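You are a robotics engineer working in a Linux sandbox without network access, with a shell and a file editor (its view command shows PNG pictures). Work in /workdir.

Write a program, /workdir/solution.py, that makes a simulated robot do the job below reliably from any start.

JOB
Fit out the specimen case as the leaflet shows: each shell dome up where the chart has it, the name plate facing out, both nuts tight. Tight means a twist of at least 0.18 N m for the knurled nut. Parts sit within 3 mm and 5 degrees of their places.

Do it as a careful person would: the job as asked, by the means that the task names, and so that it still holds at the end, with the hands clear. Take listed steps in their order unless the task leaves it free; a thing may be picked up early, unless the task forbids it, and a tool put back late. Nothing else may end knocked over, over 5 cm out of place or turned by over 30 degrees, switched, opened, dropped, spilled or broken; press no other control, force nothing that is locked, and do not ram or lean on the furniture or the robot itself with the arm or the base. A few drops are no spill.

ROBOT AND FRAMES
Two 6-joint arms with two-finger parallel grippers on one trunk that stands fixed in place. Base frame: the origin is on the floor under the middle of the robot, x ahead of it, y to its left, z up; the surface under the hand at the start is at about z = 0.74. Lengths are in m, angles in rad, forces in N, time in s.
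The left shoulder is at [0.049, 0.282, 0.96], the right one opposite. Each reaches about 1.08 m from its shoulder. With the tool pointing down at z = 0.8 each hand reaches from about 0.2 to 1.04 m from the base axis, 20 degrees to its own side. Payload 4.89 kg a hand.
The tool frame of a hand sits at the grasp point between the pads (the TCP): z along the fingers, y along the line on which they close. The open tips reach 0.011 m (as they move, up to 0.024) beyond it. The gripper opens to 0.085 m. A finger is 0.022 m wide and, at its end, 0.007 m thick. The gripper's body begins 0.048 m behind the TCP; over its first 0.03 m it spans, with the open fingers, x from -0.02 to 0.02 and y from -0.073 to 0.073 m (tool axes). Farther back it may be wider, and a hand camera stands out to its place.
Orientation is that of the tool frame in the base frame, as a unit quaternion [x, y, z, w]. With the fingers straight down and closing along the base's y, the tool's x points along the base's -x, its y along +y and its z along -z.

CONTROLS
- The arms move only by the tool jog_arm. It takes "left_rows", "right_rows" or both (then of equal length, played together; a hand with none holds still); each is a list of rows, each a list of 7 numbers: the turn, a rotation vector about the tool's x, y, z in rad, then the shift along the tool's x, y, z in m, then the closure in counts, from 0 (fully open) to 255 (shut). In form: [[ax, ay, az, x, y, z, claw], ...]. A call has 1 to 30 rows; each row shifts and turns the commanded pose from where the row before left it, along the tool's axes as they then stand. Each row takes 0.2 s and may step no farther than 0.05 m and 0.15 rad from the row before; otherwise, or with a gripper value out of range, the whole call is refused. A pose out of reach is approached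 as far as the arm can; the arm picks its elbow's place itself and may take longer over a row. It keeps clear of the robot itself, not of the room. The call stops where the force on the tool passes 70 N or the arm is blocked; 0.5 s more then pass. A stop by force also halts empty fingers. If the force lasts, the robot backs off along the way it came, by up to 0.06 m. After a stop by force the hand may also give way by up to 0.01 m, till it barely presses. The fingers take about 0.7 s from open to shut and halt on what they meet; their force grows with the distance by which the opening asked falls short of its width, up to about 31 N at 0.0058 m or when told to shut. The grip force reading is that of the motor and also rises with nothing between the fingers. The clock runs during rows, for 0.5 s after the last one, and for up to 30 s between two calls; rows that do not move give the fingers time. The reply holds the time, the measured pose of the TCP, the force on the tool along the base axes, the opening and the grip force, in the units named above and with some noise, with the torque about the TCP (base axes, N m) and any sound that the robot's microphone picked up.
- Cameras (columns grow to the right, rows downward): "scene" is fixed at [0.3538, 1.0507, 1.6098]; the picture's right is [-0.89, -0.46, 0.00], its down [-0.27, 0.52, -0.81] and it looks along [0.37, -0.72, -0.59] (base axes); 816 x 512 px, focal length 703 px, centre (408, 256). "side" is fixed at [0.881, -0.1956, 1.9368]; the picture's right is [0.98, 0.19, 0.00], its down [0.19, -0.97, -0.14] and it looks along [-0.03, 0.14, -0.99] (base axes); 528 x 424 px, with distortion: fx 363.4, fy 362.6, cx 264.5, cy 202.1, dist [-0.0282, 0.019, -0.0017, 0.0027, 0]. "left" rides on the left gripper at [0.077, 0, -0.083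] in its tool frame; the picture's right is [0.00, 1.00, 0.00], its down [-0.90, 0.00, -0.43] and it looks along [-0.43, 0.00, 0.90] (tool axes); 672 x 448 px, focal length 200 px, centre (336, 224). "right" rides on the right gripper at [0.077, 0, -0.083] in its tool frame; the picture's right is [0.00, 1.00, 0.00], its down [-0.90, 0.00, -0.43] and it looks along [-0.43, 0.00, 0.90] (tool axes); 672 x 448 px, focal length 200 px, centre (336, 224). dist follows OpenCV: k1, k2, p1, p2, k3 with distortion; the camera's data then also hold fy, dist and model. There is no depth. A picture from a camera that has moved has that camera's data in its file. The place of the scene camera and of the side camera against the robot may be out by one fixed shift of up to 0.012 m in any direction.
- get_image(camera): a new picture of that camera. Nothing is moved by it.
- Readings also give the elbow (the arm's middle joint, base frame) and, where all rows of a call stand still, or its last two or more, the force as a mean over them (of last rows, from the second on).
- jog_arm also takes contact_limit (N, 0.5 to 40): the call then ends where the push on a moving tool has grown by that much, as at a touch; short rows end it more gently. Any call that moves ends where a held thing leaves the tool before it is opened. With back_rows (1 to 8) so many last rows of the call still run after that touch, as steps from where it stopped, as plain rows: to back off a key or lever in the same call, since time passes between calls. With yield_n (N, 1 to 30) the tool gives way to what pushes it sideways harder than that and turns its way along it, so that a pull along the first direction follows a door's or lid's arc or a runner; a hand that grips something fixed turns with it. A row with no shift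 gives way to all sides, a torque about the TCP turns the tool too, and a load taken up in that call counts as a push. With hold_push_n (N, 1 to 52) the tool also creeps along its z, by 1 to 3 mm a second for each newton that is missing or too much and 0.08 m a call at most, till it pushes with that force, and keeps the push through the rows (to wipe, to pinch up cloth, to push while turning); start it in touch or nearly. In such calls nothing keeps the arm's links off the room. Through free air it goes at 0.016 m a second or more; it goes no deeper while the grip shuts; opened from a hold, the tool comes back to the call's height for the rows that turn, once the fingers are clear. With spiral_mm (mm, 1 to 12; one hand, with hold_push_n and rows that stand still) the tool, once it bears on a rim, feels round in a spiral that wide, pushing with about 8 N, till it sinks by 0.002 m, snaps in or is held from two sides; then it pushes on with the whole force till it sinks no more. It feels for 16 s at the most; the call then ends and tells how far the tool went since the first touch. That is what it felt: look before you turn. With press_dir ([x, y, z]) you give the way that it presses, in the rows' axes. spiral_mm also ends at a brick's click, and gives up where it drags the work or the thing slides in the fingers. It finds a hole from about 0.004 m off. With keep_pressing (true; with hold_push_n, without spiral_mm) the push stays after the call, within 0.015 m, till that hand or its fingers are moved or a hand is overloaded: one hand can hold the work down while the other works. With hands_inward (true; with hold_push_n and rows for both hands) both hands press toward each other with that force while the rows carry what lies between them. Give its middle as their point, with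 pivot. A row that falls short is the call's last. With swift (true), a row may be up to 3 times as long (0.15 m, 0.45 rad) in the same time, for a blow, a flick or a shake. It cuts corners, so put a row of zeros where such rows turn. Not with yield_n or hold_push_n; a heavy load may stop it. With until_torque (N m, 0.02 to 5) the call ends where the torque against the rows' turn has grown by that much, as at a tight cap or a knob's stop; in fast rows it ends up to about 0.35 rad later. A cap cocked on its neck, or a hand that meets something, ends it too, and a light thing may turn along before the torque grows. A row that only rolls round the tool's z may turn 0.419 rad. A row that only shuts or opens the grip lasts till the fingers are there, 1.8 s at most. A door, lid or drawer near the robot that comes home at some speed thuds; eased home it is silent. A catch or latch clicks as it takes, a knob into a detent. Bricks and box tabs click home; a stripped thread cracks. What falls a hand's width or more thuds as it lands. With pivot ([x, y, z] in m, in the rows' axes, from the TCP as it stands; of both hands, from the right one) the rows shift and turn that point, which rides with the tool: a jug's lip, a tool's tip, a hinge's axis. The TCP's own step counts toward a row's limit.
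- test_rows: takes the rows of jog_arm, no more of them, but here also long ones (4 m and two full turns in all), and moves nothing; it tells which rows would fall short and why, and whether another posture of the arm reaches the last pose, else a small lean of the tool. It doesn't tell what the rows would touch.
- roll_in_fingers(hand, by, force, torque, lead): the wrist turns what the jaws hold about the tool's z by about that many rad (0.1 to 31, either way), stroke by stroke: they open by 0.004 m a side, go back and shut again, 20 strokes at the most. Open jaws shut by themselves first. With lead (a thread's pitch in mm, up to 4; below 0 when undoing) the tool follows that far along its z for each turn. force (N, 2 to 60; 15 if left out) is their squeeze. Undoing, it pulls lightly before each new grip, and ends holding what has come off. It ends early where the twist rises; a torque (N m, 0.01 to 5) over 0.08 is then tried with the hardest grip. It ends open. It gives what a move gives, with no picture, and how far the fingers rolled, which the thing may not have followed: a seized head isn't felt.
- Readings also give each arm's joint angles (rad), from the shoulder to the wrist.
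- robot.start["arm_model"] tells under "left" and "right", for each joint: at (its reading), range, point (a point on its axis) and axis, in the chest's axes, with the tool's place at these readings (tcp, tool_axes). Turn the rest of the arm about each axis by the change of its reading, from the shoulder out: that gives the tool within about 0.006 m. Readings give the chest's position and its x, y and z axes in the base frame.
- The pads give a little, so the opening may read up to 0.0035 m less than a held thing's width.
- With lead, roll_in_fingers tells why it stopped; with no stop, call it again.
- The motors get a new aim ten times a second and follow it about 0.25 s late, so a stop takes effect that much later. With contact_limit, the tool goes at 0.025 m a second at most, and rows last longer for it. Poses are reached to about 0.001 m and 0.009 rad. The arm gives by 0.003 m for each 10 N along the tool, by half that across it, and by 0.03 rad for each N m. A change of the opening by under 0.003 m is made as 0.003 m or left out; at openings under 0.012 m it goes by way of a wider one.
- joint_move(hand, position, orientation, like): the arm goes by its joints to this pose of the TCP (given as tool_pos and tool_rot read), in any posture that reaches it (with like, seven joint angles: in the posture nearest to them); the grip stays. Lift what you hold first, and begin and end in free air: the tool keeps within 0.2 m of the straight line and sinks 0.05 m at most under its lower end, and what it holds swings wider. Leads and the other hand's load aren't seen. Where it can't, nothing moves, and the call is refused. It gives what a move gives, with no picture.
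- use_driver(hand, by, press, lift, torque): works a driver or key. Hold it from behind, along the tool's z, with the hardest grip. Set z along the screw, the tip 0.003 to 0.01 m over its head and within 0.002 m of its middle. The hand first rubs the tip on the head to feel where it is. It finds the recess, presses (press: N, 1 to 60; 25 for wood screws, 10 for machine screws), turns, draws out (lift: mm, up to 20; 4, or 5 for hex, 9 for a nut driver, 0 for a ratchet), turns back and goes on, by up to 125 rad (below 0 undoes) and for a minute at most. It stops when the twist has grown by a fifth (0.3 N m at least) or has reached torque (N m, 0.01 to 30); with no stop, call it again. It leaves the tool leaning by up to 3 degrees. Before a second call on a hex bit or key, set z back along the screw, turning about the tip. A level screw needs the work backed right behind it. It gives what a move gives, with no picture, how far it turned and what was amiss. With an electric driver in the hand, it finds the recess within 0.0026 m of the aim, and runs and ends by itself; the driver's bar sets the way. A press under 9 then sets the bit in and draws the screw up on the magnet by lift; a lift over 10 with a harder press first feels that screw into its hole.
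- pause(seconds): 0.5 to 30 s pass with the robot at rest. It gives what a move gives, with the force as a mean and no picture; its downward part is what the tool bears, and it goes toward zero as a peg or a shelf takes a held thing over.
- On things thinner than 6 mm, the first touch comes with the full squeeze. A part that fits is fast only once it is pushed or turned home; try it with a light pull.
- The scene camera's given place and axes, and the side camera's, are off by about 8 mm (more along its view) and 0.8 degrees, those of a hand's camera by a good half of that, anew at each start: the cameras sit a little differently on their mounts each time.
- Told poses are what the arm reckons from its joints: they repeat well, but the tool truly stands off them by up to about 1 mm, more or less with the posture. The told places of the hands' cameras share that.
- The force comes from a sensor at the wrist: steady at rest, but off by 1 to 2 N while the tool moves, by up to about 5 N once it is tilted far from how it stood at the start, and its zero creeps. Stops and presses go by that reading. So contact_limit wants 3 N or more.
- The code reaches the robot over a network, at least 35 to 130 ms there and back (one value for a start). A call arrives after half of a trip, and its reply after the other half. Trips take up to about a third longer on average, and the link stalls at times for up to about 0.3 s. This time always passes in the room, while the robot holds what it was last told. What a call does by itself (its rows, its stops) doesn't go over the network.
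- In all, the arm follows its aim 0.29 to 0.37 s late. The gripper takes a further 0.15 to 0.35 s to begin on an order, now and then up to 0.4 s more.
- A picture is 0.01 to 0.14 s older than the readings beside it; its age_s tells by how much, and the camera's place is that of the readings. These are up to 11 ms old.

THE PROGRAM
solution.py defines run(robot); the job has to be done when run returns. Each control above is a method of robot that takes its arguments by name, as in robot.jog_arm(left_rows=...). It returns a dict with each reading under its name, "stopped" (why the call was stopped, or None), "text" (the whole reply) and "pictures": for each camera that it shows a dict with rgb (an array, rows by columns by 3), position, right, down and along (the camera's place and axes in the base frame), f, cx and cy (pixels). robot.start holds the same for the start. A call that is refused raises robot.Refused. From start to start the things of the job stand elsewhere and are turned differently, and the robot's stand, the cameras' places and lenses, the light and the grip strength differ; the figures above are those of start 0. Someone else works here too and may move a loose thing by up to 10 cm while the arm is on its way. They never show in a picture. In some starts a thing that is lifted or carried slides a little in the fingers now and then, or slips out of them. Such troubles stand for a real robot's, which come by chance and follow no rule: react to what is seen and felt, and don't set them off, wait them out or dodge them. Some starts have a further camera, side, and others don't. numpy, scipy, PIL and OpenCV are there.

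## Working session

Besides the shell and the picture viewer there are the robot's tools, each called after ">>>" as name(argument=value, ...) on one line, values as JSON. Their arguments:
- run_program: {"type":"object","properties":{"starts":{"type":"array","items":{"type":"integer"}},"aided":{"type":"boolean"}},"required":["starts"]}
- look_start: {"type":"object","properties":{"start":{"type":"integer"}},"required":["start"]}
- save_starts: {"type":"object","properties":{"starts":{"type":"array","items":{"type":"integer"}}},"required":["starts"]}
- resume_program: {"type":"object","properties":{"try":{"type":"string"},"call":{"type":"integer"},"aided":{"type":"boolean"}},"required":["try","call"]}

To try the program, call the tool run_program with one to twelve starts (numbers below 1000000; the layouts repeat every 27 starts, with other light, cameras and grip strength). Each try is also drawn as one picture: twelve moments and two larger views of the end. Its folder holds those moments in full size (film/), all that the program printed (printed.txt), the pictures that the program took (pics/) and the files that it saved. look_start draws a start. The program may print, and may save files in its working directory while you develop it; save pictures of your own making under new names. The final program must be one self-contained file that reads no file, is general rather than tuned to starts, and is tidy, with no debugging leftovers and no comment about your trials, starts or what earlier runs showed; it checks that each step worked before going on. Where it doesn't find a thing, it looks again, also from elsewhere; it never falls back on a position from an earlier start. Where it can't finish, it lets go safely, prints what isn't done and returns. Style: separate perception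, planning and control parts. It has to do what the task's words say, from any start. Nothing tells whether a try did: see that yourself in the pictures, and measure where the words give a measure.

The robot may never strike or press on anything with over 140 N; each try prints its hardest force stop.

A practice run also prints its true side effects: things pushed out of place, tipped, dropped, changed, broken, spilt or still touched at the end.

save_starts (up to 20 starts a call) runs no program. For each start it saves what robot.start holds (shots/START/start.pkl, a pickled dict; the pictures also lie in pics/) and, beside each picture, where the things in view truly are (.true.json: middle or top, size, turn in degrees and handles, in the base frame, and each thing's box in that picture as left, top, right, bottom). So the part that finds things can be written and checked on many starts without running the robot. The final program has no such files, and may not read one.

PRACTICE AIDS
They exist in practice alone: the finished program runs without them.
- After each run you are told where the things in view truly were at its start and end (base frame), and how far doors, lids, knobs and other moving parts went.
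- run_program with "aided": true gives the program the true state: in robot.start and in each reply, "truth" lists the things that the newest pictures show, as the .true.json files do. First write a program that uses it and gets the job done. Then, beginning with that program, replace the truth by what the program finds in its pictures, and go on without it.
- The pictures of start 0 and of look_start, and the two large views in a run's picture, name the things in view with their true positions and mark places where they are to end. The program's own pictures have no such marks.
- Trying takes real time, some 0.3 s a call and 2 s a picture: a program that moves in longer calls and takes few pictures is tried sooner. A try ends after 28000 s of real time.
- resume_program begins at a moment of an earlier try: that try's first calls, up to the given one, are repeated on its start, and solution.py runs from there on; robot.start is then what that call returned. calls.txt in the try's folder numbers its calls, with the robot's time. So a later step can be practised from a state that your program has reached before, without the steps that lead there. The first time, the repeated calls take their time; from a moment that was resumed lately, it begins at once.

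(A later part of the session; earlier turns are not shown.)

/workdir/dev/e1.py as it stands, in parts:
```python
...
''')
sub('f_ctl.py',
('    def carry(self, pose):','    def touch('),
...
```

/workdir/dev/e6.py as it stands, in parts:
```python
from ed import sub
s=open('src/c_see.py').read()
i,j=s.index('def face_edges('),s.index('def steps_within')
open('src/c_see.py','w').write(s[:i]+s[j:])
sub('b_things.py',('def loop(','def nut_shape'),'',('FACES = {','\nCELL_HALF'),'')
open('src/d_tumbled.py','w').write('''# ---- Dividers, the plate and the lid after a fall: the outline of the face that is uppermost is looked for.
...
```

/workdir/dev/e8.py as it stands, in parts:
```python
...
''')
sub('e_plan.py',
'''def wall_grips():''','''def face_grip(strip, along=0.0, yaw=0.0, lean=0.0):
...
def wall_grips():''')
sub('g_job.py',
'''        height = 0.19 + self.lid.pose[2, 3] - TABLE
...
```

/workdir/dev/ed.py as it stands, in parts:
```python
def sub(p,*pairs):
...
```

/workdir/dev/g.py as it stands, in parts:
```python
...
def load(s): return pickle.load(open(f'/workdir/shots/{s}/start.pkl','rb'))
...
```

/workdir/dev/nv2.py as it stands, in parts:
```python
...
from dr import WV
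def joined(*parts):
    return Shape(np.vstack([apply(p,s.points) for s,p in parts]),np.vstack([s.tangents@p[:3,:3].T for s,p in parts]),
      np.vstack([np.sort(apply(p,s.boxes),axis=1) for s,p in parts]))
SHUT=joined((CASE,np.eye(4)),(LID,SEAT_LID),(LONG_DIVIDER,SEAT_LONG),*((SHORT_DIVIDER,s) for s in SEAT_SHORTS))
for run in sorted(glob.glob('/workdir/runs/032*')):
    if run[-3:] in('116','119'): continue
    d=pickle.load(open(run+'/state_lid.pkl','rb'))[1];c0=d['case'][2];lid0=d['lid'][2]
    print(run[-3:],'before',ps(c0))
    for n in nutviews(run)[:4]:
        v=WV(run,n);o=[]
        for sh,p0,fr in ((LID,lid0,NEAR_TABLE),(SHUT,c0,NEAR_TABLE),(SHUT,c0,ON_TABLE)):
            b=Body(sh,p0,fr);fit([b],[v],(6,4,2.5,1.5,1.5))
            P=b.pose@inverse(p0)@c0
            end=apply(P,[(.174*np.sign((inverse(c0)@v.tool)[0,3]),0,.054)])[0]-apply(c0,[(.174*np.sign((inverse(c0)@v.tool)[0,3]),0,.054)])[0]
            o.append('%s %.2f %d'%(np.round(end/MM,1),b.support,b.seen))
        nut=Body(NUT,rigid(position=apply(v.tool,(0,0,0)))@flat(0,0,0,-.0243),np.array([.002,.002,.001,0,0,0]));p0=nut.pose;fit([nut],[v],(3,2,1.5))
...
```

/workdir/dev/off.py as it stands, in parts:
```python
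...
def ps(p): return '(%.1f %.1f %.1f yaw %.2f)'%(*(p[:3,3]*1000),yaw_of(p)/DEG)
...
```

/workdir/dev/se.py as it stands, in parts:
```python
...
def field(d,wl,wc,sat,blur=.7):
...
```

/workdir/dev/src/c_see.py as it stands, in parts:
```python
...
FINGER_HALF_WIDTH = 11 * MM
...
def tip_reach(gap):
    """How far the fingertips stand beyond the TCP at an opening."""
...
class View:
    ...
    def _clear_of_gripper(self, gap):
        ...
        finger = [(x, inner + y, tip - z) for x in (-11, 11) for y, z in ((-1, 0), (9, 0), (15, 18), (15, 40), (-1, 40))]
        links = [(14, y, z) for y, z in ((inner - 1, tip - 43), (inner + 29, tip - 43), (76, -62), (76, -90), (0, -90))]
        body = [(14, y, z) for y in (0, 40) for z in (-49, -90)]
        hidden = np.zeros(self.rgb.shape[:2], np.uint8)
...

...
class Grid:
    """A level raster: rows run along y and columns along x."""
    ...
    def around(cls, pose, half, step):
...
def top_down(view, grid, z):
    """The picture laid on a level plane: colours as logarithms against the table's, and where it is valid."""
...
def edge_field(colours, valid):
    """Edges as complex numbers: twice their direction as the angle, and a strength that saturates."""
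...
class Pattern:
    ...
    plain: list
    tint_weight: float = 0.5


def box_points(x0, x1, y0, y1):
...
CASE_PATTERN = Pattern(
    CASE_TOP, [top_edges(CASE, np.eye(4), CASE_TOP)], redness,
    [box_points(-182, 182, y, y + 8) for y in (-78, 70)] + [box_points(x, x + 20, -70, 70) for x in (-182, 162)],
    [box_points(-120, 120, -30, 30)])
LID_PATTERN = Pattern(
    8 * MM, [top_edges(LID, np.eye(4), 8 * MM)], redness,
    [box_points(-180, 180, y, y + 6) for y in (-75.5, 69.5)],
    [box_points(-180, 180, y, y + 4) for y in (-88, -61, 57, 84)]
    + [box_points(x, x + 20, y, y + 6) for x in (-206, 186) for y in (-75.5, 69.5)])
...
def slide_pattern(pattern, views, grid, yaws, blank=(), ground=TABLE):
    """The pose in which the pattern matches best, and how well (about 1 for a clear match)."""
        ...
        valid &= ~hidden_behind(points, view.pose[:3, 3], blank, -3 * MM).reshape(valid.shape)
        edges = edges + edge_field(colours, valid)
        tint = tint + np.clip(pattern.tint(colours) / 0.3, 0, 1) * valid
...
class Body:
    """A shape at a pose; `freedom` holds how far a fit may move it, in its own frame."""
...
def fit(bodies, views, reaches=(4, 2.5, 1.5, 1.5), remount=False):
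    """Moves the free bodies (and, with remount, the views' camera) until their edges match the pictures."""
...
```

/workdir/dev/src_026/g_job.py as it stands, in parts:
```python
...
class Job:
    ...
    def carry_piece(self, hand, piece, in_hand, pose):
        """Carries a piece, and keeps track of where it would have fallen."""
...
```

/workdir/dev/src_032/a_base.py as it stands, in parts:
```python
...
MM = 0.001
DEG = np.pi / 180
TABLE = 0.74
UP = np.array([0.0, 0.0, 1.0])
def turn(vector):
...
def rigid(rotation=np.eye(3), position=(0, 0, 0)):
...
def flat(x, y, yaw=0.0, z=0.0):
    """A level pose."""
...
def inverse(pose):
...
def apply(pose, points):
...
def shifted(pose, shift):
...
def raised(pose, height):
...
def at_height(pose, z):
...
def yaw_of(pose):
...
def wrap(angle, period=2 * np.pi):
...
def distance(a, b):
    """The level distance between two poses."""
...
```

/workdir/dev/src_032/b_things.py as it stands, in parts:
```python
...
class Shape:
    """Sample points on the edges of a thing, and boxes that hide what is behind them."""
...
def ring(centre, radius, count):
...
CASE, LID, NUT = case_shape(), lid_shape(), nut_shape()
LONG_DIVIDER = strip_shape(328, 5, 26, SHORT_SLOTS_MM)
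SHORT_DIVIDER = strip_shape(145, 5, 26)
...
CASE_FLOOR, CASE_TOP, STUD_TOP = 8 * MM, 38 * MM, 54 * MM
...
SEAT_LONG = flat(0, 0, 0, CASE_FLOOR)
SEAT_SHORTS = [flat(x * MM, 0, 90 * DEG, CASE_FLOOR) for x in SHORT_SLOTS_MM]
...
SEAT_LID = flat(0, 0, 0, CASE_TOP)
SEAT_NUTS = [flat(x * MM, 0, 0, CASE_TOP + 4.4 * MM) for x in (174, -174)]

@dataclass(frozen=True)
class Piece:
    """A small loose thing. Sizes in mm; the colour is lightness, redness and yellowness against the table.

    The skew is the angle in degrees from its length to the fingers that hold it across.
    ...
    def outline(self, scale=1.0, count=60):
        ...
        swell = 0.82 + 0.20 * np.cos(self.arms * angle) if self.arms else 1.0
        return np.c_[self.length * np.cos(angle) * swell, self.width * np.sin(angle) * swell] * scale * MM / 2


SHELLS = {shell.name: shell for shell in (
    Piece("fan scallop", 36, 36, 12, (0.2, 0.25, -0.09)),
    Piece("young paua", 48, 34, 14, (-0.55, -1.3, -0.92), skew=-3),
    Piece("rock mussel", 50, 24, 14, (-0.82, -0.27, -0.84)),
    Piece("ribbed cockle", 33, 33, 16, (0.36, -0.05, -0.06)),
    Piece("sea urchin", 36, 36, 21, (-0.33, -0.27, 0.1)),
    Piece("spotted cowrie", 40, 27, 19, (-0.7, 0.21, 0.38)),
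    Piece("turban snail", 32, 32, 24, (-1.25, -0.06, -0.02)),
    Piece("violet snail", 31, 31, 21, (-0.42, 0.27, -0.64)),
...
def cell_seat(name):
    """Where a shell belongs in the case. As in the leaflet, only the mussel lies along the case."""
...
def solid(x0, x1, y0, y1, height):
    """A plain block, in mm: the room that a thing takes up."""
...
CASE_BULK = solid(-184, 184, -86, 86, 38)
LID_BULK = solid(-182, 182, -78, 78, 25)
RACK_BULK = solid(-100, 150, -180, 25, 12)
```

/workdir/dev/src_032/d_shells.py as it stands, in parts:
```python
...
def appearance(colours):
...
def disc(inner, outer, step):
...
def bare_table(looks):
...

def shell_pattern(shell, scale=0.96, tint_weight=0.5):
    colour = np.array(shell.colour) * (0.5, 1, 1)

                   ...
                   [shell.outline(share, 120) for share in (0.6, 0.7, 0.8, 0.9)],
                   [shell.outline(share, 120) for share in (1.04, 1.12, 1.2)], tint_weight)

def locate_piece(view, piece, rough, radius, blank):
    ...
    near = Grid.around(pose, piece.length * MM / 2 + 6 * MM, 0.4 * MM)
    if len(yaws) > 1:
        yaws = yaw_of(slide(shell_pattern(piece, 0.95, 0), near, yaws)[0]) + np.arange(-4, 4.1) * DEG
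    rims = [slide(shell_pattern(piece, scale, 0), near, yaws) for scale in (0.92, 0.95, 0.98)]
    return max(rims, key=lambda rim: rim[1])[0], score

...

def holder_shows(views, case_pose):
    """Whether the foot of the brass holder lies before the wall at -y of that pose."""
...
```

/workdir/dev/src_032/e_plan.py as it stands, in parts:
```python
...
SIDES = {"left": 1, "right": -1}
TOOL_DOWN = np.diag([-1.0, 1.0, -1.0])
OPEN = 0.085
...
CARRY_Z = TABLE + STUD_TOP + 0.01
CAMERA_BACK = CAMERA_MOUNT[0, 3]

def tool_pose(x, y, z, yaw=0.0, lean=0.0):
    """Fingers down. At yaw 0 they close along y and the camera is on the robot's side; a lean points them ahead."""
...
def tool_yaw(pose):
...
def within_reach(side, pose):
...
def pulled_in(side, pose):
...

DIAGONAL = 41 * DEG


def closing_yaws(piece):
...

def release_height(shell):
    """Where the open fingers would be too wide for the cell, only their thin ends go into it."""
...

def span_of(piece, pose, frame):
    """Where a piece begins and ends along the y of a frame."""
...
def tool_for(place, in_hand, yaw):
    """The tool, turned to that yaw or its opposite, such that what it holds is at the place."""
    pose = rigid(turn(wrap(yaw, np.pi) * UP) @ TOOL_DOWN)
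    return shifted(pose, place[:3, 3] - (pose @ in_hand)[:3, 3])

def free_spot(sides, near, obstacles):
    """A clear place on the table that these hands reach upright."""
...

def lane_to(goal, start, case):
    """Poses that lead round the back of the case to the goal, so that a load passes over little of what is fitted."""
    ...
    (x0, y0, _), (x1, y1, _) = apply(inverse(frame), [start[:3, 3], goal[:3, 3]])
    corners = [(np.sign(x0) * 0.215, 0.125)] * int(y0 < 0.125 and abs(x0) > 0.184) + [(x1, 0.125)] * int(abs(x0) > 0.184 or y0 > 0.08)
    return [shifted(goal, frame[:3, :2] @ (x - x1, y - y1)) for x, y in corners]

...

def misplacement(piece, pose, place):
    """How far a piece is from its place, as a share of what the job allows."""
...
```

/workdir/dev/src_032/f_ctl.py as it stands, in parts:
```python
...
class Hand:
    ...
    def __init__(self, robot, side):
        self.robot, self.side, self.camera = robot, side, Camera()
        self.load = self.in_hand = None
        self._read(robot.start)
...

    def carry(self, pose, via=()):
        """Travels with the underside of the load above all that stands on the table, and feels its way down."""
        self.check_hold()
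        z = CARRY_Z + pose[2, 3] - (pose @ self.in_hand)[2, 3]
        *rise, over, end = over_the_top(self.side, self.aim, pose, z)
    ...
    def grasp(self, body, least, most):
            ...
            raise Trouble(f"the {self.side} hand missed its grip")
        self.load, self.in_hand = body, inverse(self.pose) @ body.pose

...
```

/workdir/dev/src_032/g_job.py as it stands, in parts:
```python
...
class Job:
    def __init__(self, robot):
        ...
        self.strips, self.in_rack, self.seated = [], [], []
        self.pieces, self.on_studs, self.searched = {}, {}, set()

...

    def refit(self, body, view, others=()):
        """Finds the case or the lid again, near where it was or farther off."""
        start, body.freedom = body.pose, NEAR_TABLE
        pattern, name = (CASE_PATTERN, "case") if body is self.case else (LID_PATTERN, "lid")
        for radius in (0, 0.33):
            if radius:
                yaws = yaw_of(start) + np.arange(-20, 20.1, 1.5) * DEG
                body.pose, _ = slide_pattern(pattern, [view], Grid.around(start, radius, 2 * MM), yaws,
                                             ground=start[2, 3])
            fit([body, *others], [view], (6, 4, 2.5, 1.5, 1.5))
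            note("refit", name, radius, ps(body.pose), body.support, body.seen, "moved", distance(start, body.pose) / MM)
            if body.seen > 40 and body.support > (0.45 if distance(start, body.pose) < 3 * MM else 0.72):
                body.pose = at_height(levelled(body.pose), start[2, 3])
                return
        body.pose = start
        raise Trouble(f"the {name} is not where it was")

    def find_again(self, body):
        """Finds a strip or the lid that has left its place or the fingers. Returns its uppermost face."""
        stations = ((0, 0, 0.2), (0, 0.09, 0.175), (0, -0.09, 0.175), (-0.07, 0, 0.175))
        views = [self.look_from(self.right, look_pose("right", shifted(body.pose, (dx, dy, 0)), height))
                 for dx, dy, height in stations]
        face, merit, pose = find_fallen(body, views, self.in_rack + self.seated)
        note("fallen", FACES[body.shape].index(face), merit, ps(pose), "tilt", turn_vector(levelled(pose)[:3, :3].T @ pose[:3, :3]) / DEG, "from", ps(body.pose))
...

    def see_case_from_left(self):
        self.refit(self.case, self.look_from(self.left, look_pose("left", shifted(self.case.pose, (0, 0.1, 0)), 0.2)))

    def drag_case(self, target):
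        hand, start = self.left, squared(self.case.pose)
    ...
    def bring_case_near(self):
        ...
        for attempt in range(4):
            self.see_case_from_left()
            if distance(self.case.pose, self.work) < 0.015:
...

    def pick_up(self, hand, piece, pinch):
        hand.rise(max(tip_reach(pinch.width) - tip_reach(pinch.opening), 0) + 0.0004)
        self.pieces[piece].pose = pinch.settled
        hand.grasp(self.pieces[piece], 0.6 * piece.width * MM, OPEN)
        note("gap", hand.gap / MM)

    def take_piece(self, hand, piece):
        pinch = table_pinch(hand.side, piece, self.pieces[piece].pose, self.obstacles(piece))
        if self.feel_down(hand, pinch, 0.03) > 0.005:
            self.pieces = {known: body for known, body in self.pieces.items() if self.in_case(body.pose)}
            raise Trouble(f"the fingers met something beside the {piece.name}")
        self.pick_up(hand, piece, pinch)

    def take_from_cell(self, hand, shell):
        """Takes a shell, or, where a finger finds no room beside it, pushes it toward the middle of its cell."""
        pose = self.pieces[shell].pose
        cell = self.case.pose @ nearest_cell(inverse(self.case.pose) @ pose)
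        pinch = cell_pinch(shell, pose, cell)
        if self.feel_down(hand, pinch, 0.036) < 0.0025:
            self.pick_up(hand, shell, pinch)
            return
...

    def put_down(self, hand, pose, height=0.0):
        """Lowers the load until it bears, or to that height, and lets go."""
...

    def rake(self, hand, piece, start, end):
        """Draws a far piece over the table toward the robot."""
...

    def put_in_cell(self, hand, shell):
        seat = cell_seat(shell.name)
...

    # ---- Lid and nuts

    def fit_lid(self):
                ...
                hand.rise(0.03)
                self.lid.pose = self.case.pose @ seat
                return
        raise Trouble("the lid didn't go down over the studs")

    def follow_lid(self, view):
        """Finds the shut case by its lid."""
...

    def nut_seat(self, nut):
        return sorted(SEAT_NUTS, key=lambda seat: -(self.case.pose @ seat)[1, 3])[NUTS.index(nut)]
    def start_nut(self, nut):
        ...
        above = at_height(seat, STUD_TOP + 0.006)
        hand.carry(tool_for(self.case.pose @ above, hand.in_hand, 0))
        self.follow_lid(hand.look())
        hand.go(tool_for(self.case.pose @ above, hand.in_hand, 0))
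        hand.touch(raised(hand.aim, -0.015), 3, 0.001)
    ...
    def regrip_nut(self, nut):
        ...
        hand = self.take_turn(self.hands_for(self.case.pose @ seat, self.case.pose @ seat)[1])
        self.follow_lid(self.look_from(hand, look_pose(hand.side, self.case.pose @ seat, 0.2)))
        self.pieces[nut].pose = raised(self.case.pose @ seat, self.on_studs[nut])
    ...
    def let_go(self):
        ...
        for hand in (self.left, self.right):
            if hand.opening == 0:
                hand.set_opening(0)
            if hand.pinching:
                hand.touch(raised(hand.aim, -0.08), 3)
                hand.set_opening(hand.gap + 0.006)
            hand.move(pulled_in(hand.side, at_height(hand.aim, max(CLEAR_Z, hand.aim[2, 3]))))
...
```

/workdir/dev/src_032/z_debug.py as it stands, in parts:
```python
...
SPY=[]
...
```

View /workdir/v/a.png

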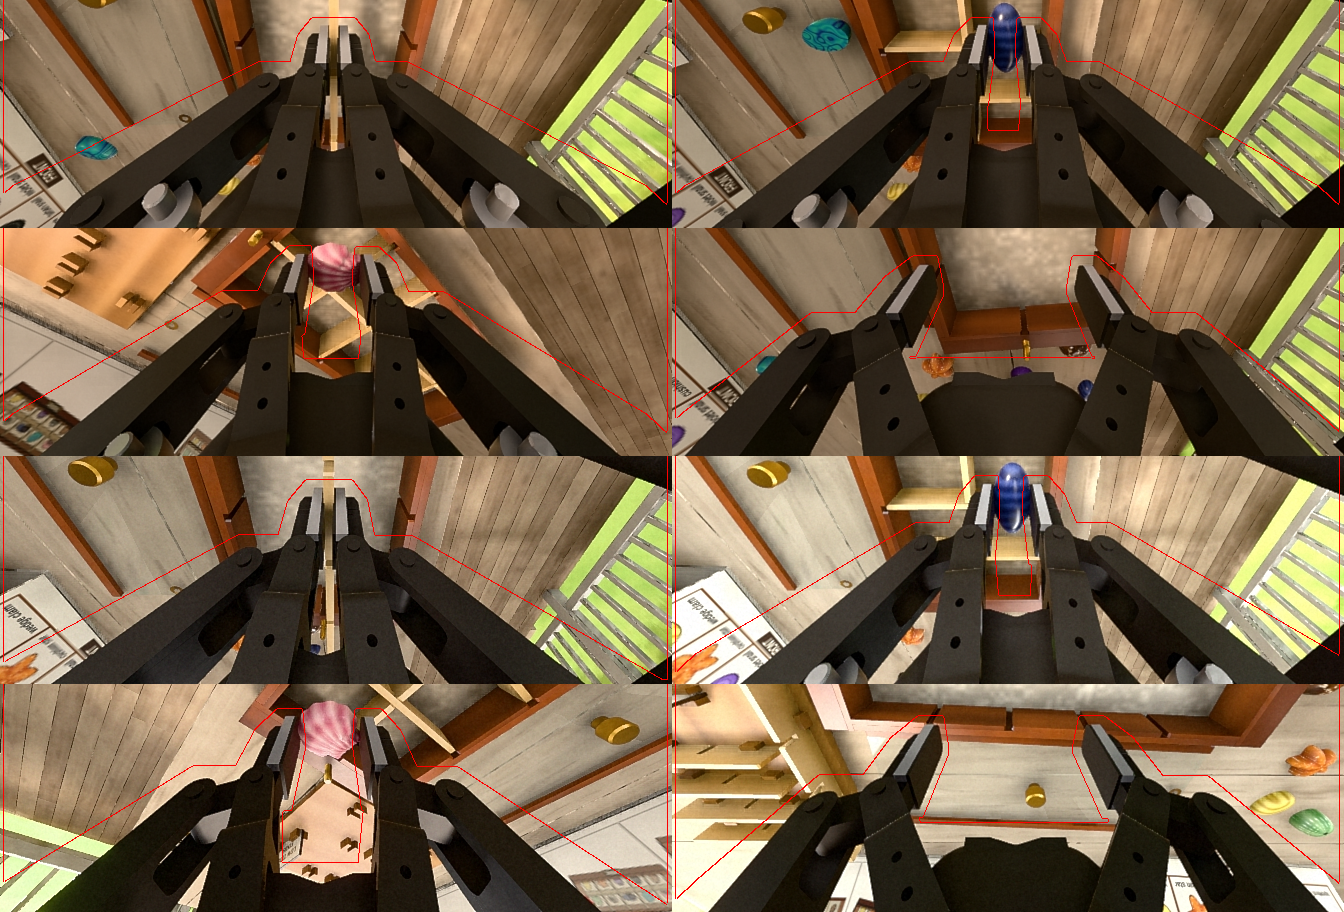

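```bash
cd /workdir/dev
python3 - <<'E'
from ed import sub
sub('c_see.py',"((inner - 1, tip - 43), (inner + 29, tip - 43), (76, -62), (76, -90), (0, -90))","((inner, tip - 45), (inner + 28, tip - 45), (73, -63), (73, -90), (0, -90))",
 "for z in (-49, -90)]","for z in (-52, -90)]",
 "    tint_weight: float = 0.5\n","    tint_weight: float = 0.5\n    emphasis: np.ndarray = field(default_factory=lambda: np.eye(3))\n",
 "edges = edges + edge_field(colours, valid)","edges = edges + edge_field(colours @ pattern.emphasis.astype(np.float32), valid)",
 "for share in (1.04, 1.12, 1.2)], tint_weight)","for share in (1.04, 1.12, 1.2)], tint_weight, emphasis)",
 "def shell_pattern(shell, scale=0.96, tint_weight=0.5):\n","COLOUR_OVER_SHADE = appearance(np.eye(3)) * (0.35, 0.7, 0.7)\n\n\ndef shell_pattern(shell, scale=0.96, tint_weight=0.5, emphasis=np.eye(3)):\n",
 ("    if len(yaws) > 1:\n","    return max(rims"),'''    if len(yaws) > 1:
        yaws = yaw_of(slide(shell_pattern(piece, 0.96, 0, COLOUR_OVER_SHADE), near, yaws)[0]) + np.arange(-4, 4.1) * DEG
    rims = [slide(shell_pattern(piece, scale, 0, COLOUR_OVER_SHADE), near, yaws) for scale in (0.92, 0.95, 0.98, 1.01)]
''')
sub('b_things.py','''

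@dataclass(frozen=True)
class Piece:''','''

def joined(*parts):
    """One shape made of shapes at poses that are square to each other."""
    return Shape(np.vstack([apply(pose, shape.points) for shape, pose in parts]),
                 np.vstack([shape.tangents @ pose[:3, :3].T for shape, pose in parts]),
                 np.vstack([np.sort(apply(pose, shape.boxes), axis=1) for shape, pose in parts]))


SHUT_CASE = joined((CASE, np.eye(4)), (LID, SEAT_LID), (LONG_DIVIDER, SEAT_LONG),
                   *((SHORT_DIVIDER, seat) for seat in SEAT_SHORTS))


@dataclass(frozen=True)
class Piece:''',
 "LID_BULK = solid(-182, 182, -78, 78, 25)\n","LID_BULK = solid(-182, 182, -78, 78, 25)\nSTUD_BULK = solid(-13, 13, -13, 13, 54)\n",
 "* scale * MM / 2\n",'''* scale * MM / 2

    def dome(self):
        """Points all over a shell, whose outline shrinks toward the top."""
        return np.vstack([np.c_[self.outline(np.cos(angle), 30), np.full(30, self.height * MM * np.sin(angle))]
                          for angle in np.linspace(0, 85, 7) * DEG])

    def height_at(self, width):
        """The height at which the dome is that wide."""
        return self.height * MM * np.sqrt(max(1 - (width / MM / self.width) ** 2, 0))
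''')
sub('e_plan.py',("def release_height(shell):","def span_of"),'',
 "DIAGONAL = 41 * DEG\n","DIAGONAL = 41 * DEG\nNARROW_GAP = 29.8 * MM\n",
 ("def free_spot(","def lane_to"),'''def free_spot(sides, near, obstacles, room):
    """A place on the table that these hands reach upright, with that much room round it if that can be."""
    points = Grid((0.67, -0.6), (0.9, 0.54), 0.01).points(TABLE).reshape(-1, 3)
    merit = np.minimum(clearance(points, obstacles), room) - 0.03 * np.linalg.norm(points - near[:3, 3], axis=1)
    return next(rigid(position=point) for point in points[np.argsort(-merit)]
                if all(reaches_upright(side, rigid(position=point + (0.02, 0, 0))) for side in sides))


MOST_LEAN, LAYING_LEAN = 45 * DEG, 72 * DEG


def turning_grip(shell, pose, obstacles):
    """The left tool on the rim of an overturned shell, leaning so that laying the hand over rights it; or None."""
    tilt = np.arccos(pose[2, 2])
    lean = np.clip(tilt - LAYING_LEAN - 20 * DEG, 0, MOST_LEAN)
    if tilt < 150 * DEG:
        yaws = np.arctan2(-pose[1, 2], -pose[0, 2]) + np.array([0, -15, 15]) * DEG
    else:
        yaws = yaw_of(pose) + np.r_[closing_yaws(shell), closing_yaws(shell) + np.pi]
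    low = max(pose[2, 3] - TABLE - 8 * MM * np.cos(lean) - FINGER_HALF_WIDTH * np.sin(lean), 1.5 * MM)
    sweep = [(-0.18 * np.sin(lean), 0, 0), (-0.12 * np.sin(lean), 0, 0), (-0.02, 0.04, 0), (-0.02, -0.04, 0)]
    best, most = None, 0.015
    for yaw in sorted(wrap(yaws), key=lambda yaw: abs(yaw) * (tilt >= 150 * DEG)):
        frame = flat(*pose[:2, 3], yaw, TABLE)
        tool = frame @ grip_at(8 * MM * np.sin(lean), 0, low, 0, lean, shell.width * MM)
        room = min(clearance(apply(frame, sweep), obstacles).min(), 0.035)
        if room > most and all(within_reach("left", raised(tool, height)) for height in (0, 0.06)):
            best, most = tool, room
    return best


def laying_pose(near, obstacles):
    """The left tool laid over to its own side, camera up, with the fingertips on the table where there is room."""
    points = Grid((0.68, 0.3), (0.8, 0.52), 0.01).points(TABLE).reshape(-1, 3)
    room = np.min([clearance(points + (0, y, 0), obstacles) for y in np.arange(0, 0.3, 0.03)], axis=0)
    x, y, _ = points[np.argmax(np.minimum(room, 0.09) - 0.03 * np.linalg.norm(points - near[:3, 3], axis=1))]
    return grip_at(x, y, TABLE, 90 * DEG, -LAYING_LEAN, 0.03)


''',
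 ("    corners = [(np.sign(x0)","    return [shifted(goal"),'''    outside = abs(x0) > 0.184
    corners = [(np.sign(x0) * 0.245, 0.14)] * int(outside and y0 < 0.14) + [(x1, 0.14)] * int(outside or y0 > 0.08)
''',
 "def misplacement(",'''def low_way(side, poses, in_hand, obstacles):
    """A way over the poses along which a small load stays just above what it passes."""
    way = [pulled_in(side, at_height(pose, TABLE + 0.08)) for pose in way_through(poses, 0.02)]
    points = np.array([(pose @ in_hand)[:3, 3] for pose in way])
    tops = np.max([(body.pose[2, 3] + body.shape.boxes[0, 1, 2]) * (clearance(points, [body]) < 0.05)
                   for body in obstacles], axis=0).clip(TABLE + TALLEST_SHELL)
    ramps = (tops - np.linalg.norm(points[:, None, :2] - points[:, :2], axis=2)).max(axis=1)
    return [raised(pose, z + 0.008 - point[2]) for pose, z, point in zip(way, ramps, points)]


def misplacement(''',
 "CAMERA_BACK = ","TALLEST_SHELL = max(shell.height for shell in SHELLS.values()) * MM\nCAMERA_BACK = ")
sub('f_ctl.py',("    def carry(self","        self.check_hold()\n        if np.linalg"),'''    def carry(self, end, way=None):
        """Takes the load along a way, or else above all that stands on the table, and feels its way down to the end."""
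        self.check_hold()
        z = CARRY_Z + end[2, 3] - (end @ self.in_hand)[2, 3]
        self.go(*(way or over_the_top(self.side, self.aim, end, z)[:-1]), step=0.02)
''',
 "self.load = self.in_hand = None","self.load = self.last_load = self.in_hand = None",
 "self.load, self.in_hand = body, inverse(self.pose) @ body.pose","self.load = self.last_load = body\n        self.in_hand = inverse(self.pose) @ body.pose")
sub('g_job.py',"self.pieces, self.on_studs, self.searched = {}, {}, set()","self.pieces, self.on_studs, self.searched, self.fallen = {}, {}, set(), set()",
 ("    def refit(self","    def find_again"),'''    def refit(self, body, view, others=()):
        """Finds the case or the lid again: near where it was, unless it clearly matches better farther off."""
        start, body.freedom, fits = body.pose, NEAR_TABLE, []
        pattern, name = (CASE_PATTERN, "case") if body is self.case else (LID_PATTERN, "lid")
        for wide in (False, True):
            if wide:
                yaws = yaw_of(start) + np.arange(-20, 20.1, 1.5) * DEG
                body.pose, _ = slide_pattern(pattern, [view], Grid.around(start, 0.33, 2 * MM), yaws, (), start[2, 3])
            fit([body, *others], [view], (6, 4, 2.5, 1.5, 1.5))
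            note("refit", name, wide, ps(body.pose), body.support, body.seen, "moved", distance(start, body.pose) / MM)
            if body.seen > 40 and body.support > (0.45 if distance(start, body.pose) < 3 * MM else 0.72):
                fits.append((body.support - 0.08 * wide, at_height(levelled(body.pose), start[2, 3])))
                if body.support > 0.78:
                    break
        body.pose = max(fits, key=lambda found: found[0])[1] if fits else start
        if not fits:
            raise Trouble(f"the {name} is not where it was")

    def see_case(self, hand):
        over = shifted(self.case.pose, (0, 0.1 * SIDES[hand.side], 0))
        self.refit(self.case, self.look_from(hand, look_pose(hand.side, over, 0.2)))

''',
 '''Returns its uppermost face."""\n''','''Returns its uppermost face."""\n        self.see_case(self.right)\n''',
 ("    def see_case_from_left","    def drag_case"),'',
 "self.see_case_from_left()","self.see_case(self.left)",
 ("    def pick_up(self","    def take_piece"),'''    def pick_up(self, hand, piece, pinch):
        """Shuts the fingers, which draw the piece to the middle between them."""
        hand.rise(max(tip_reach(pinch.width) - tip_reach(pinch.opening), 0) + 0.0004)
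        across = (pinch.tool[:3, 1] @ (hand.pose - pinch.tool)[:3, 3]) * pinch.tool[:3, 1]
        self.pieces[piece].pose = shifted(pinch.settled, across)
        hand.grasp(self.pieces[piece], 0.7 * piece.height * MM, OPEN)
        note("gap", hand.gap / MM)

    def grip_by_dome(self, hand, shell):
        """Moves the grip up the dome of a wide shell, until the fingers fit into its cell."""
        for _ in range(4):
            if abs(hand.gap - NARROW_GAP) < 0.8 * MM:
                return
            climb = shell.height_at(NARROW_GAP) - shell.height_at(hand.gap)
            hand.set_opening(shell.width * MM + 0.004)
            hand.rise(climb)
            hand.grasp(self.pieces[shell], shell.height * MM, OPEN)
            note("dome", climb / MM, hand.gap / MM)

''',
 ("    def put_down(self","    def rake("),'''    def carry_piece(self, hand, piece, end, via=()):
        studs = [Body(STUD_BULK, at_height(self.case.pose @ seat, TABLE)) for seat in SEAT_NUTS]
        way = low_way(hand.side, [hand.aim, *via, end], hand.in_hand, self.obstacles(piece) + studs + self.in_rack)
        hand.carry(end, way)

    def put_down(self, hand, pose, slack=0.0045):
        """Lowers the load until it bears, and lets go."""
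        short = hand.touch(raised(pose, -0.004), 3)
        note("put", short / MM, hand.gap / MM)
        hand.check_hold()
        hand.set_opening(hand.gap + slack)
        if slack < 0.004:
            hand.rise(0.005)
            hand.set_opening(hand.gap - 0.0035)
        hand.rise(0.035, 0.01)

    def set_aside(self, hand, piece, other, room=0.06):
        """Puts the piece that a hand holds where the other hand, which may be the same, can take it upright."""
        start = hand.load.pose
        spot = free_spot({hand.side, other.side}, start, self.obstacles(piece), room)
        pose = shifted(hand.pose, spot[:3, 3] - start[:3, 3])
        self.carry_piece(hand, piece, raised(pose, 0.02))
        self.put_down(hand, pose)

''',
 ("    def put_in_cell(self","    # ---- Lid and nuts"),'''    def take_shell(self, hand, shell):
        (self.take_from_cell if self.in_case(self.pieces[shell].pose) else self.take_piece)(hand, shell)

    def inspect(self, shell):
        """Looks at a shell on the open table from several sides. Returns its pose with its tilt."""
        place = self.pieces[shell].pose
        views = [self.look_from(self.left, look_pose("left", shifted(place, (dx, dy, 0)), 0.165))
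                 for dx, dy in ((0, 0), (-0.02, 0.11), (-0.1, 0), (-0.02, -0.11))]
        pose = shell_attitude(views, shell, place)
        note("attitude", shell.name, ps(pose), "tilt", np.arccos(pose[2, 2]) / DEG, self.true(shell, pose))
        return pose

    def turn_over(self, shell, grip):
        """Takes a shell by its rim with a leaning hand, and lets it go with the hand laid over the other way."""
        hand = self.left
        hand.opening = shell.length * MM + 0.01
        hand.travel(raised(grip, 0.035))
        if hand.touch(grip, 3) > 5 * MM:
            raise Trouble(f"the hand met something beside the {shell.name}")
        hand.rise(0.001)
        hand.grasp(self.pieces[shell], 0.7 * shell.height * MM, OPEN)
        end = laying_pose(hand.pose, self.obstacles(shell))
        upright = [tool_pose(*pose[:2, 3], TABLE + 0.075, tool_yaw(pose)) for pose in (grip, end)]
        hand.carry(raised(end, 0.03), [raised(hand.aim, 0.03), *upright, raised(end, 0.045)])
        short = hand.touch(end, 3)
        note("laid", short / MM, hand.gap / MM)
        hand.check_hold()
        hand.set_opening(hand.gap + 0.02)
        hand.go(hand.aim @ flat(0.01, 0, 0, -0.04), raised(end, 0.06), raised(upright[1], 0.015), step=0.02)

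    def right_shell(self, shell):
        """Sees to it that a shell that fell lies dome up on the table."""
        for _ in range(10):
            hand, _ = self.fetch(shell, flat(0.7, 0.5))
            grip, obstacles = None, self.obstacles(shell)
            if hand is self.left and clearance(self.pieces[shell].pose[None, :3, 3], obstacles)[0] > 0.035:
                pose = self.inspect(shell)
                if pose[2, 2] > 0.5:
                    self.fallen.remove(shell)
                    return
                grip = turning_grip(shell, pose, obstacles)
            if grip is not None:
                self.turn_over(shell, grip)
                continue
            self.take_shell(hand, shell)
            if hand.load:
                self.set_aside(hand, shell, self.left, 0.15)
        raise Trouble(f"the {shell.name} could not be turned dome up")

    def tool_in_cell(self, hand, shell, slide):
        """The fingers open across an oblong shell; for a round one, along a diagonal or as they stand in the cell."""
        place, yaw = self.case.pose @ cell_seat(shell.name), tool_yaw(hand.aim)
        if shell.oblong:
            yaw += wrap(tool_yaw(hand.tool_at(place)) + shell.skew * DEG - yaw, np.pi)
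        elif not slide:
            diagonals = wrap(yaw_of(self.case.pose) + np.array([DIAGONAL, -DIAGONAL]), np.pi)
            yaw = diagonals[abs(diagonals - yaw).argmin()]
        return tool_for(place, hand.in_hand, yaw if slide else wrap(yaw, np.pi))

    def put_in_cell(self, hand, shell):
        slide = distance(hand.load.pose, self.case.pose @ cell_seat(shell.name)) < 0.025
        if slide:
            hand.rise(0.001)
            hand.touch(at_height(self.tool_in_cell(hand, shell, slide), hand.aim[2, 3]), 4)
        else:
            above = CASE_TOP - CASE_FLOOR + 0.008
            over = raised(self.tool_in_cell(hand, shell, slide), above)
            self.carry_piece(hand, shell, over, lane_to(over, hand.aim, self.case.pose))
            self.refit(self.case, hand.look(), self.seated)
            hand.go(raised(self.tool_in_cell(hand, shell, slide), above - 0.004))
        slack = 0.0032 if shell.oblong and shell.width * MM > NARROW_GAP else 0.0045
        self.put_down(hand, self.tool_in_cell(hand, shell, slide), slack)

    def place_shell(self, shell, allowance):
        """The allowance is a share of the job's tolerance; it grows with each correction."""
        seat = cell_seat(shell.name)
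        if shell in self.fallen:
            self.right_shell(shell)
        for leniency in (0, 0, 0.1, 0.2, 0.4, 0.8):
            hand, putter = self.fetch(shell, self.case.pose @ seat)
            pose = self.pieces[shell].pose
            off = misplacement(shell, pose, self.case.pose @ seat)
            if off < allowance + leniency:
                if off > 1:
                    print(f"The {shell.name} lies a little off its place.")
                return
            self.take_shell(hand, shell)
            if not hand.load:
                continue
            if hand is putter and shell.oblong and shell.width * MM > NARROW_GAP and not self.in_case(pose):
                self.grip_by_dome(hand, shell)
            if hand is putter and (not shell.oblong or hand.gap < min(shell.width * MM, NARROW_GAP) + 1.5 * MM):
                self.put_in_cell(hand, shell)
            else:
                self.set_aside(hand, shell, putter)
        raise Trouble(f"the {shell.name} didn't come to its place")

''',
 "                self.lid.pose = self.case.pose @ seat\n","                self.lid.pose, self.case.shape = self.case.pose @ seat, SHUT_CASE\n",
 ("    def follow_lid(","    def nut_seat"),'''    def follow_case(self, view):
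        """Finds the shut case again, and its lid with it."""
        self.refit(self.case, view)
        self.lid.pose = squared(self.case.pose @ SEAT_LID)

''',
 '''        hand.carry(tool_for(self.case.pose @ above, hand.in_hand, 0))
        self.follow_lid(hand.look())
''','''        over = raised(tool_for(self.case.pose @ above, hand.in_hand, 0), 0.01)
        self.carry_piece(hand, nut, over, lane_to(over, hand.aim, self.case.pose))
        self.follow_case(hand.look())
''',
 "self.follow_lid(self.look_from","self.follow_case(self.look_from",
 '''            if hand.opening == 0:
                hand.set_opening(0)
''','''            if hand.opening == 0:
                self.fallen |= {piece for piece, body in self.pieces.items() if body is hand.last_load
                                and (body.pose - self.on_ground(body.pose))[2, 3] > 0.012}
                hand.set_opening(0)
''')
sub('e_plan.py','''    """The tool, turned to that yaw or its opposite, such that what it holds is at the place."""
    pose = rigid(turn(wrap(yaw, np.pi) * UP) @ TOOL_DOWN)''','''    """The upright tool, turned to that yaw, such that what it holds is at the place."""
    pose = rigid(turn(yaw * UP) @ TOOL_DOWN)''')
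s=open('src/d_shells.py').read()
s=s.replace('''def holder_shows(''','''def touching_planes(view, shell, place):
    """Planes through the camera that touch a shell's silhouette all round: their outward normals and distances."""
    z, grid, eye = TABLE + shell.height * MM / 2, Grid.around(place, 0.045, 0.5 * MM), view.pose[:3, 3]
    colours, valid = top_down(view, grid, z)
    foreign = ~bare_table(appearance(cv2.GaussianBlur(colours, (0, 0), 1.5))) & valid
    labels, _ = ndimage.label(ndimage.binary_opening(ndimage.binary_fill_holes(foreign), disc(0, 3 * MM, grid.step)))
    near = np.linalg.norm(grid.points(z)[..., :2] - place[:2, 3], axis=2) < 0.015
    blob = grid.points(z)[labels == np.bincount(labels[near & (labels > 0)], minlength=2)[1:].argmax() + 1, :2]
    if not len(blob):
        return np.zeros((0, 4))
    outward = ring((0, 0, 0), 1, 24)[0][:, :2]
    planes = np.c_[outward, ((blob - eye[:2]) @ outward.T).max(axis=0) / (eye[2] - z)]
    planes /= np.linalg.norm(planes, axis=1, keepdims=True)
    return np.c_[planes, planes @ eye]


def shell_attitude(views, shell, place):
    """The pose in which a shell may rest on the table that best fills its silhouettes in the views."""
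    planes = np.vstack([touching_planes(view, shell, place) for view in views])
    normals, spins = planes[:, :3], np.arange(0, 180 if shell.oblong else 72 if shell.arms else 1, 12)
    angles = np.array(list(product(np.arange(0, 360, 12), (0, 105, 118, 130, 145, 160, 172), spins)))
    rotations = Rotation.from_euler("ZYZ", angles, degrees=True).as_matrix()
    slopes, best = np.c_[normals[:, :2], np.ones(len(planes))], (np.inf, place)
    for rotation in rotations:
        points = shell.dome() @ rotation.T
        z = TABLE - points[:, 2].min()
        gaps, trust = planes[:, 3] - (points @ normals.T).max(axis=0) - normals[:, 2] * z, np.ones(len(planes))
        for _ in range(4):
            solution = np.linalg.lstsq(slopes * trust[:, None], gaps * trust, rcond=None)[0]
            errors = np.hypot((gaps - slopes @ solution) / MM, 1)
            trust = 1 / errors
        if np.log(errors).mean() < best[0]:
            best = np.log(errors).mean(), rigid(rotation, (*solution[:2], z))
    return best[1]


def holder_shows(''')
open('src/d_shells.py','w').write(s)
E
cat > x_flip.py <<'E'
import zlib
rng=np.random.default_rng(zlib.crc32(self.case.pose.tobytes()))
self.take_turn(L);self.search(SHELLS['sea urchin'])
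names=[s for s in SHELLS.values() if s in self.pieces and least_lean('left',self.pieces[s].pose)==0]
rng.shuffle(names)
for shell in names[:4]:
  try:
    for k in range(3):
        self.fetch(shell,flat(0.7,0.5))
        if clearance(self.pieces[shell].pose[None,:3,3],self.obstacles(shell))[0]<.035:
            self.take_piece(L,shell);self.set_aside(L,shell,L,.15);self.fetch(shell,flat(0.7,0.5))
        pose=self.inspect(shell);note('INSPECTED',shell.name,SPY[0].n,ps(self.pieces[shell].pose))
        if k==2 or k==1 and pose[2,2]>.5: break
        if k==0: pose=self.pieces[shell].pose@rigid(turn((np.pi,0,0)),(0,0,.012))
        grip=turning_grip(shell,pose,self.obstacles(shell))
        if grip is None:
            note('no grip');self.take_piece(L,shell);self.set_aside(L,shell,L,.15);self.fetch(shell,flat(0.7,0.5))
            pose=self.inspect(shell) if k else self.pieces[shell].pose@rigid(turn((np.pi,0,0)),(0,0,.012))
            grip=turning_grip(shell,pose,self.obstacles(shell))
            if grip is None: note('no grip again');break
        self.turn_over(shell,grip)
    self.take_piece(L,shell);self.carry_piece(L,shell,raised(tool_for(self.case.pose@flat(rng.uniform(-.13,.13),0,0,.008),L.in_hand,0),.04));self.put_down(L,raised(L.aim,-.04))
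  except Trouble as t:
    print(shell.name,t);self.let_go()
E
python3 build.py survey:left_camera,@x_flip.py; grep -n "def draw" -A3 off.py | head -1; python3 - <<'E'
from off import *
s=SHELLS['young paua'];print(s.height_at(.0298),s.height_at(.0336))
o=[Body(CASE_BULK,flat(.72,0,-np.pi/2,TABLE))]
e=laying_pose(flat(.7,.3,0,TABLE),o);print(np.round(e,3),within_reach('left',e),tool_yaw(e))
g=turning_grip(s,flat(.75,.35,1,TABLE)@rigid(turn((np.pi,0,0)),(0,0,.014)),o);print(np.round(g,3))
E
```

```text
12:def draw(view,bodies,sc=2):Traceback (most recent call last):
  File "<stdin>", line 2, in <module>
  File "/workdir/dev/ed.py", line 7, in sub
    assert s.count(a)==1,(p,a,s.count(a));s=s.replace(a,b)
           ^^^^^^^^^^^^^
AssertionError: ('/workdir/dev/src/c_see.py', 'for share in (1.04, 1.12, 1.2)], tint_weight)', 0)
Traceback (most recent call last):
  File "<stdin>", line 2, in <module>
AttributeError: 'Piece' object has no attribute 'height_at'. Did you mean: 'height'?
```

```bash
ls -t /tmp/bash_jobs.*/ | head -3; d=$(ls -td /tmp/bash_jobs.*/*/ | sed -n 2p); ls -la $d; grep -l "def turning_grip" -r /tmp/bash_jobs.*/ /tmp/*.sh 2>/dev/null | head
```

```text
c524564643de
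total 144
drwxr-xr-x  8 agent agent   4096 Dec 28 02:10 .
drwxr-xr-x 22 root  root    4096 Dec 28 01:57 ..
drwxr-xr-x  8 agent agent   4096 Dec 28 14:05 dev
drwxr-xr-x  2 agent agent   4096 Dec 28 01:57 pics
drwxr-xr-x 97 agent agent   4096 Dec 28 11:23 runs
drwxr-xr-x 34 agent agent   4096 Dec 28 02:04 shots
-rw-r--r--  1 agent agent 101354 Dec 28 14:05 solution.py
drwxr-xr-x  3 agent agent   4096 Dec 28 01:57 start0
drwxr-xr-x  2 agent agent   4096 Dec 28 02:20 v
```

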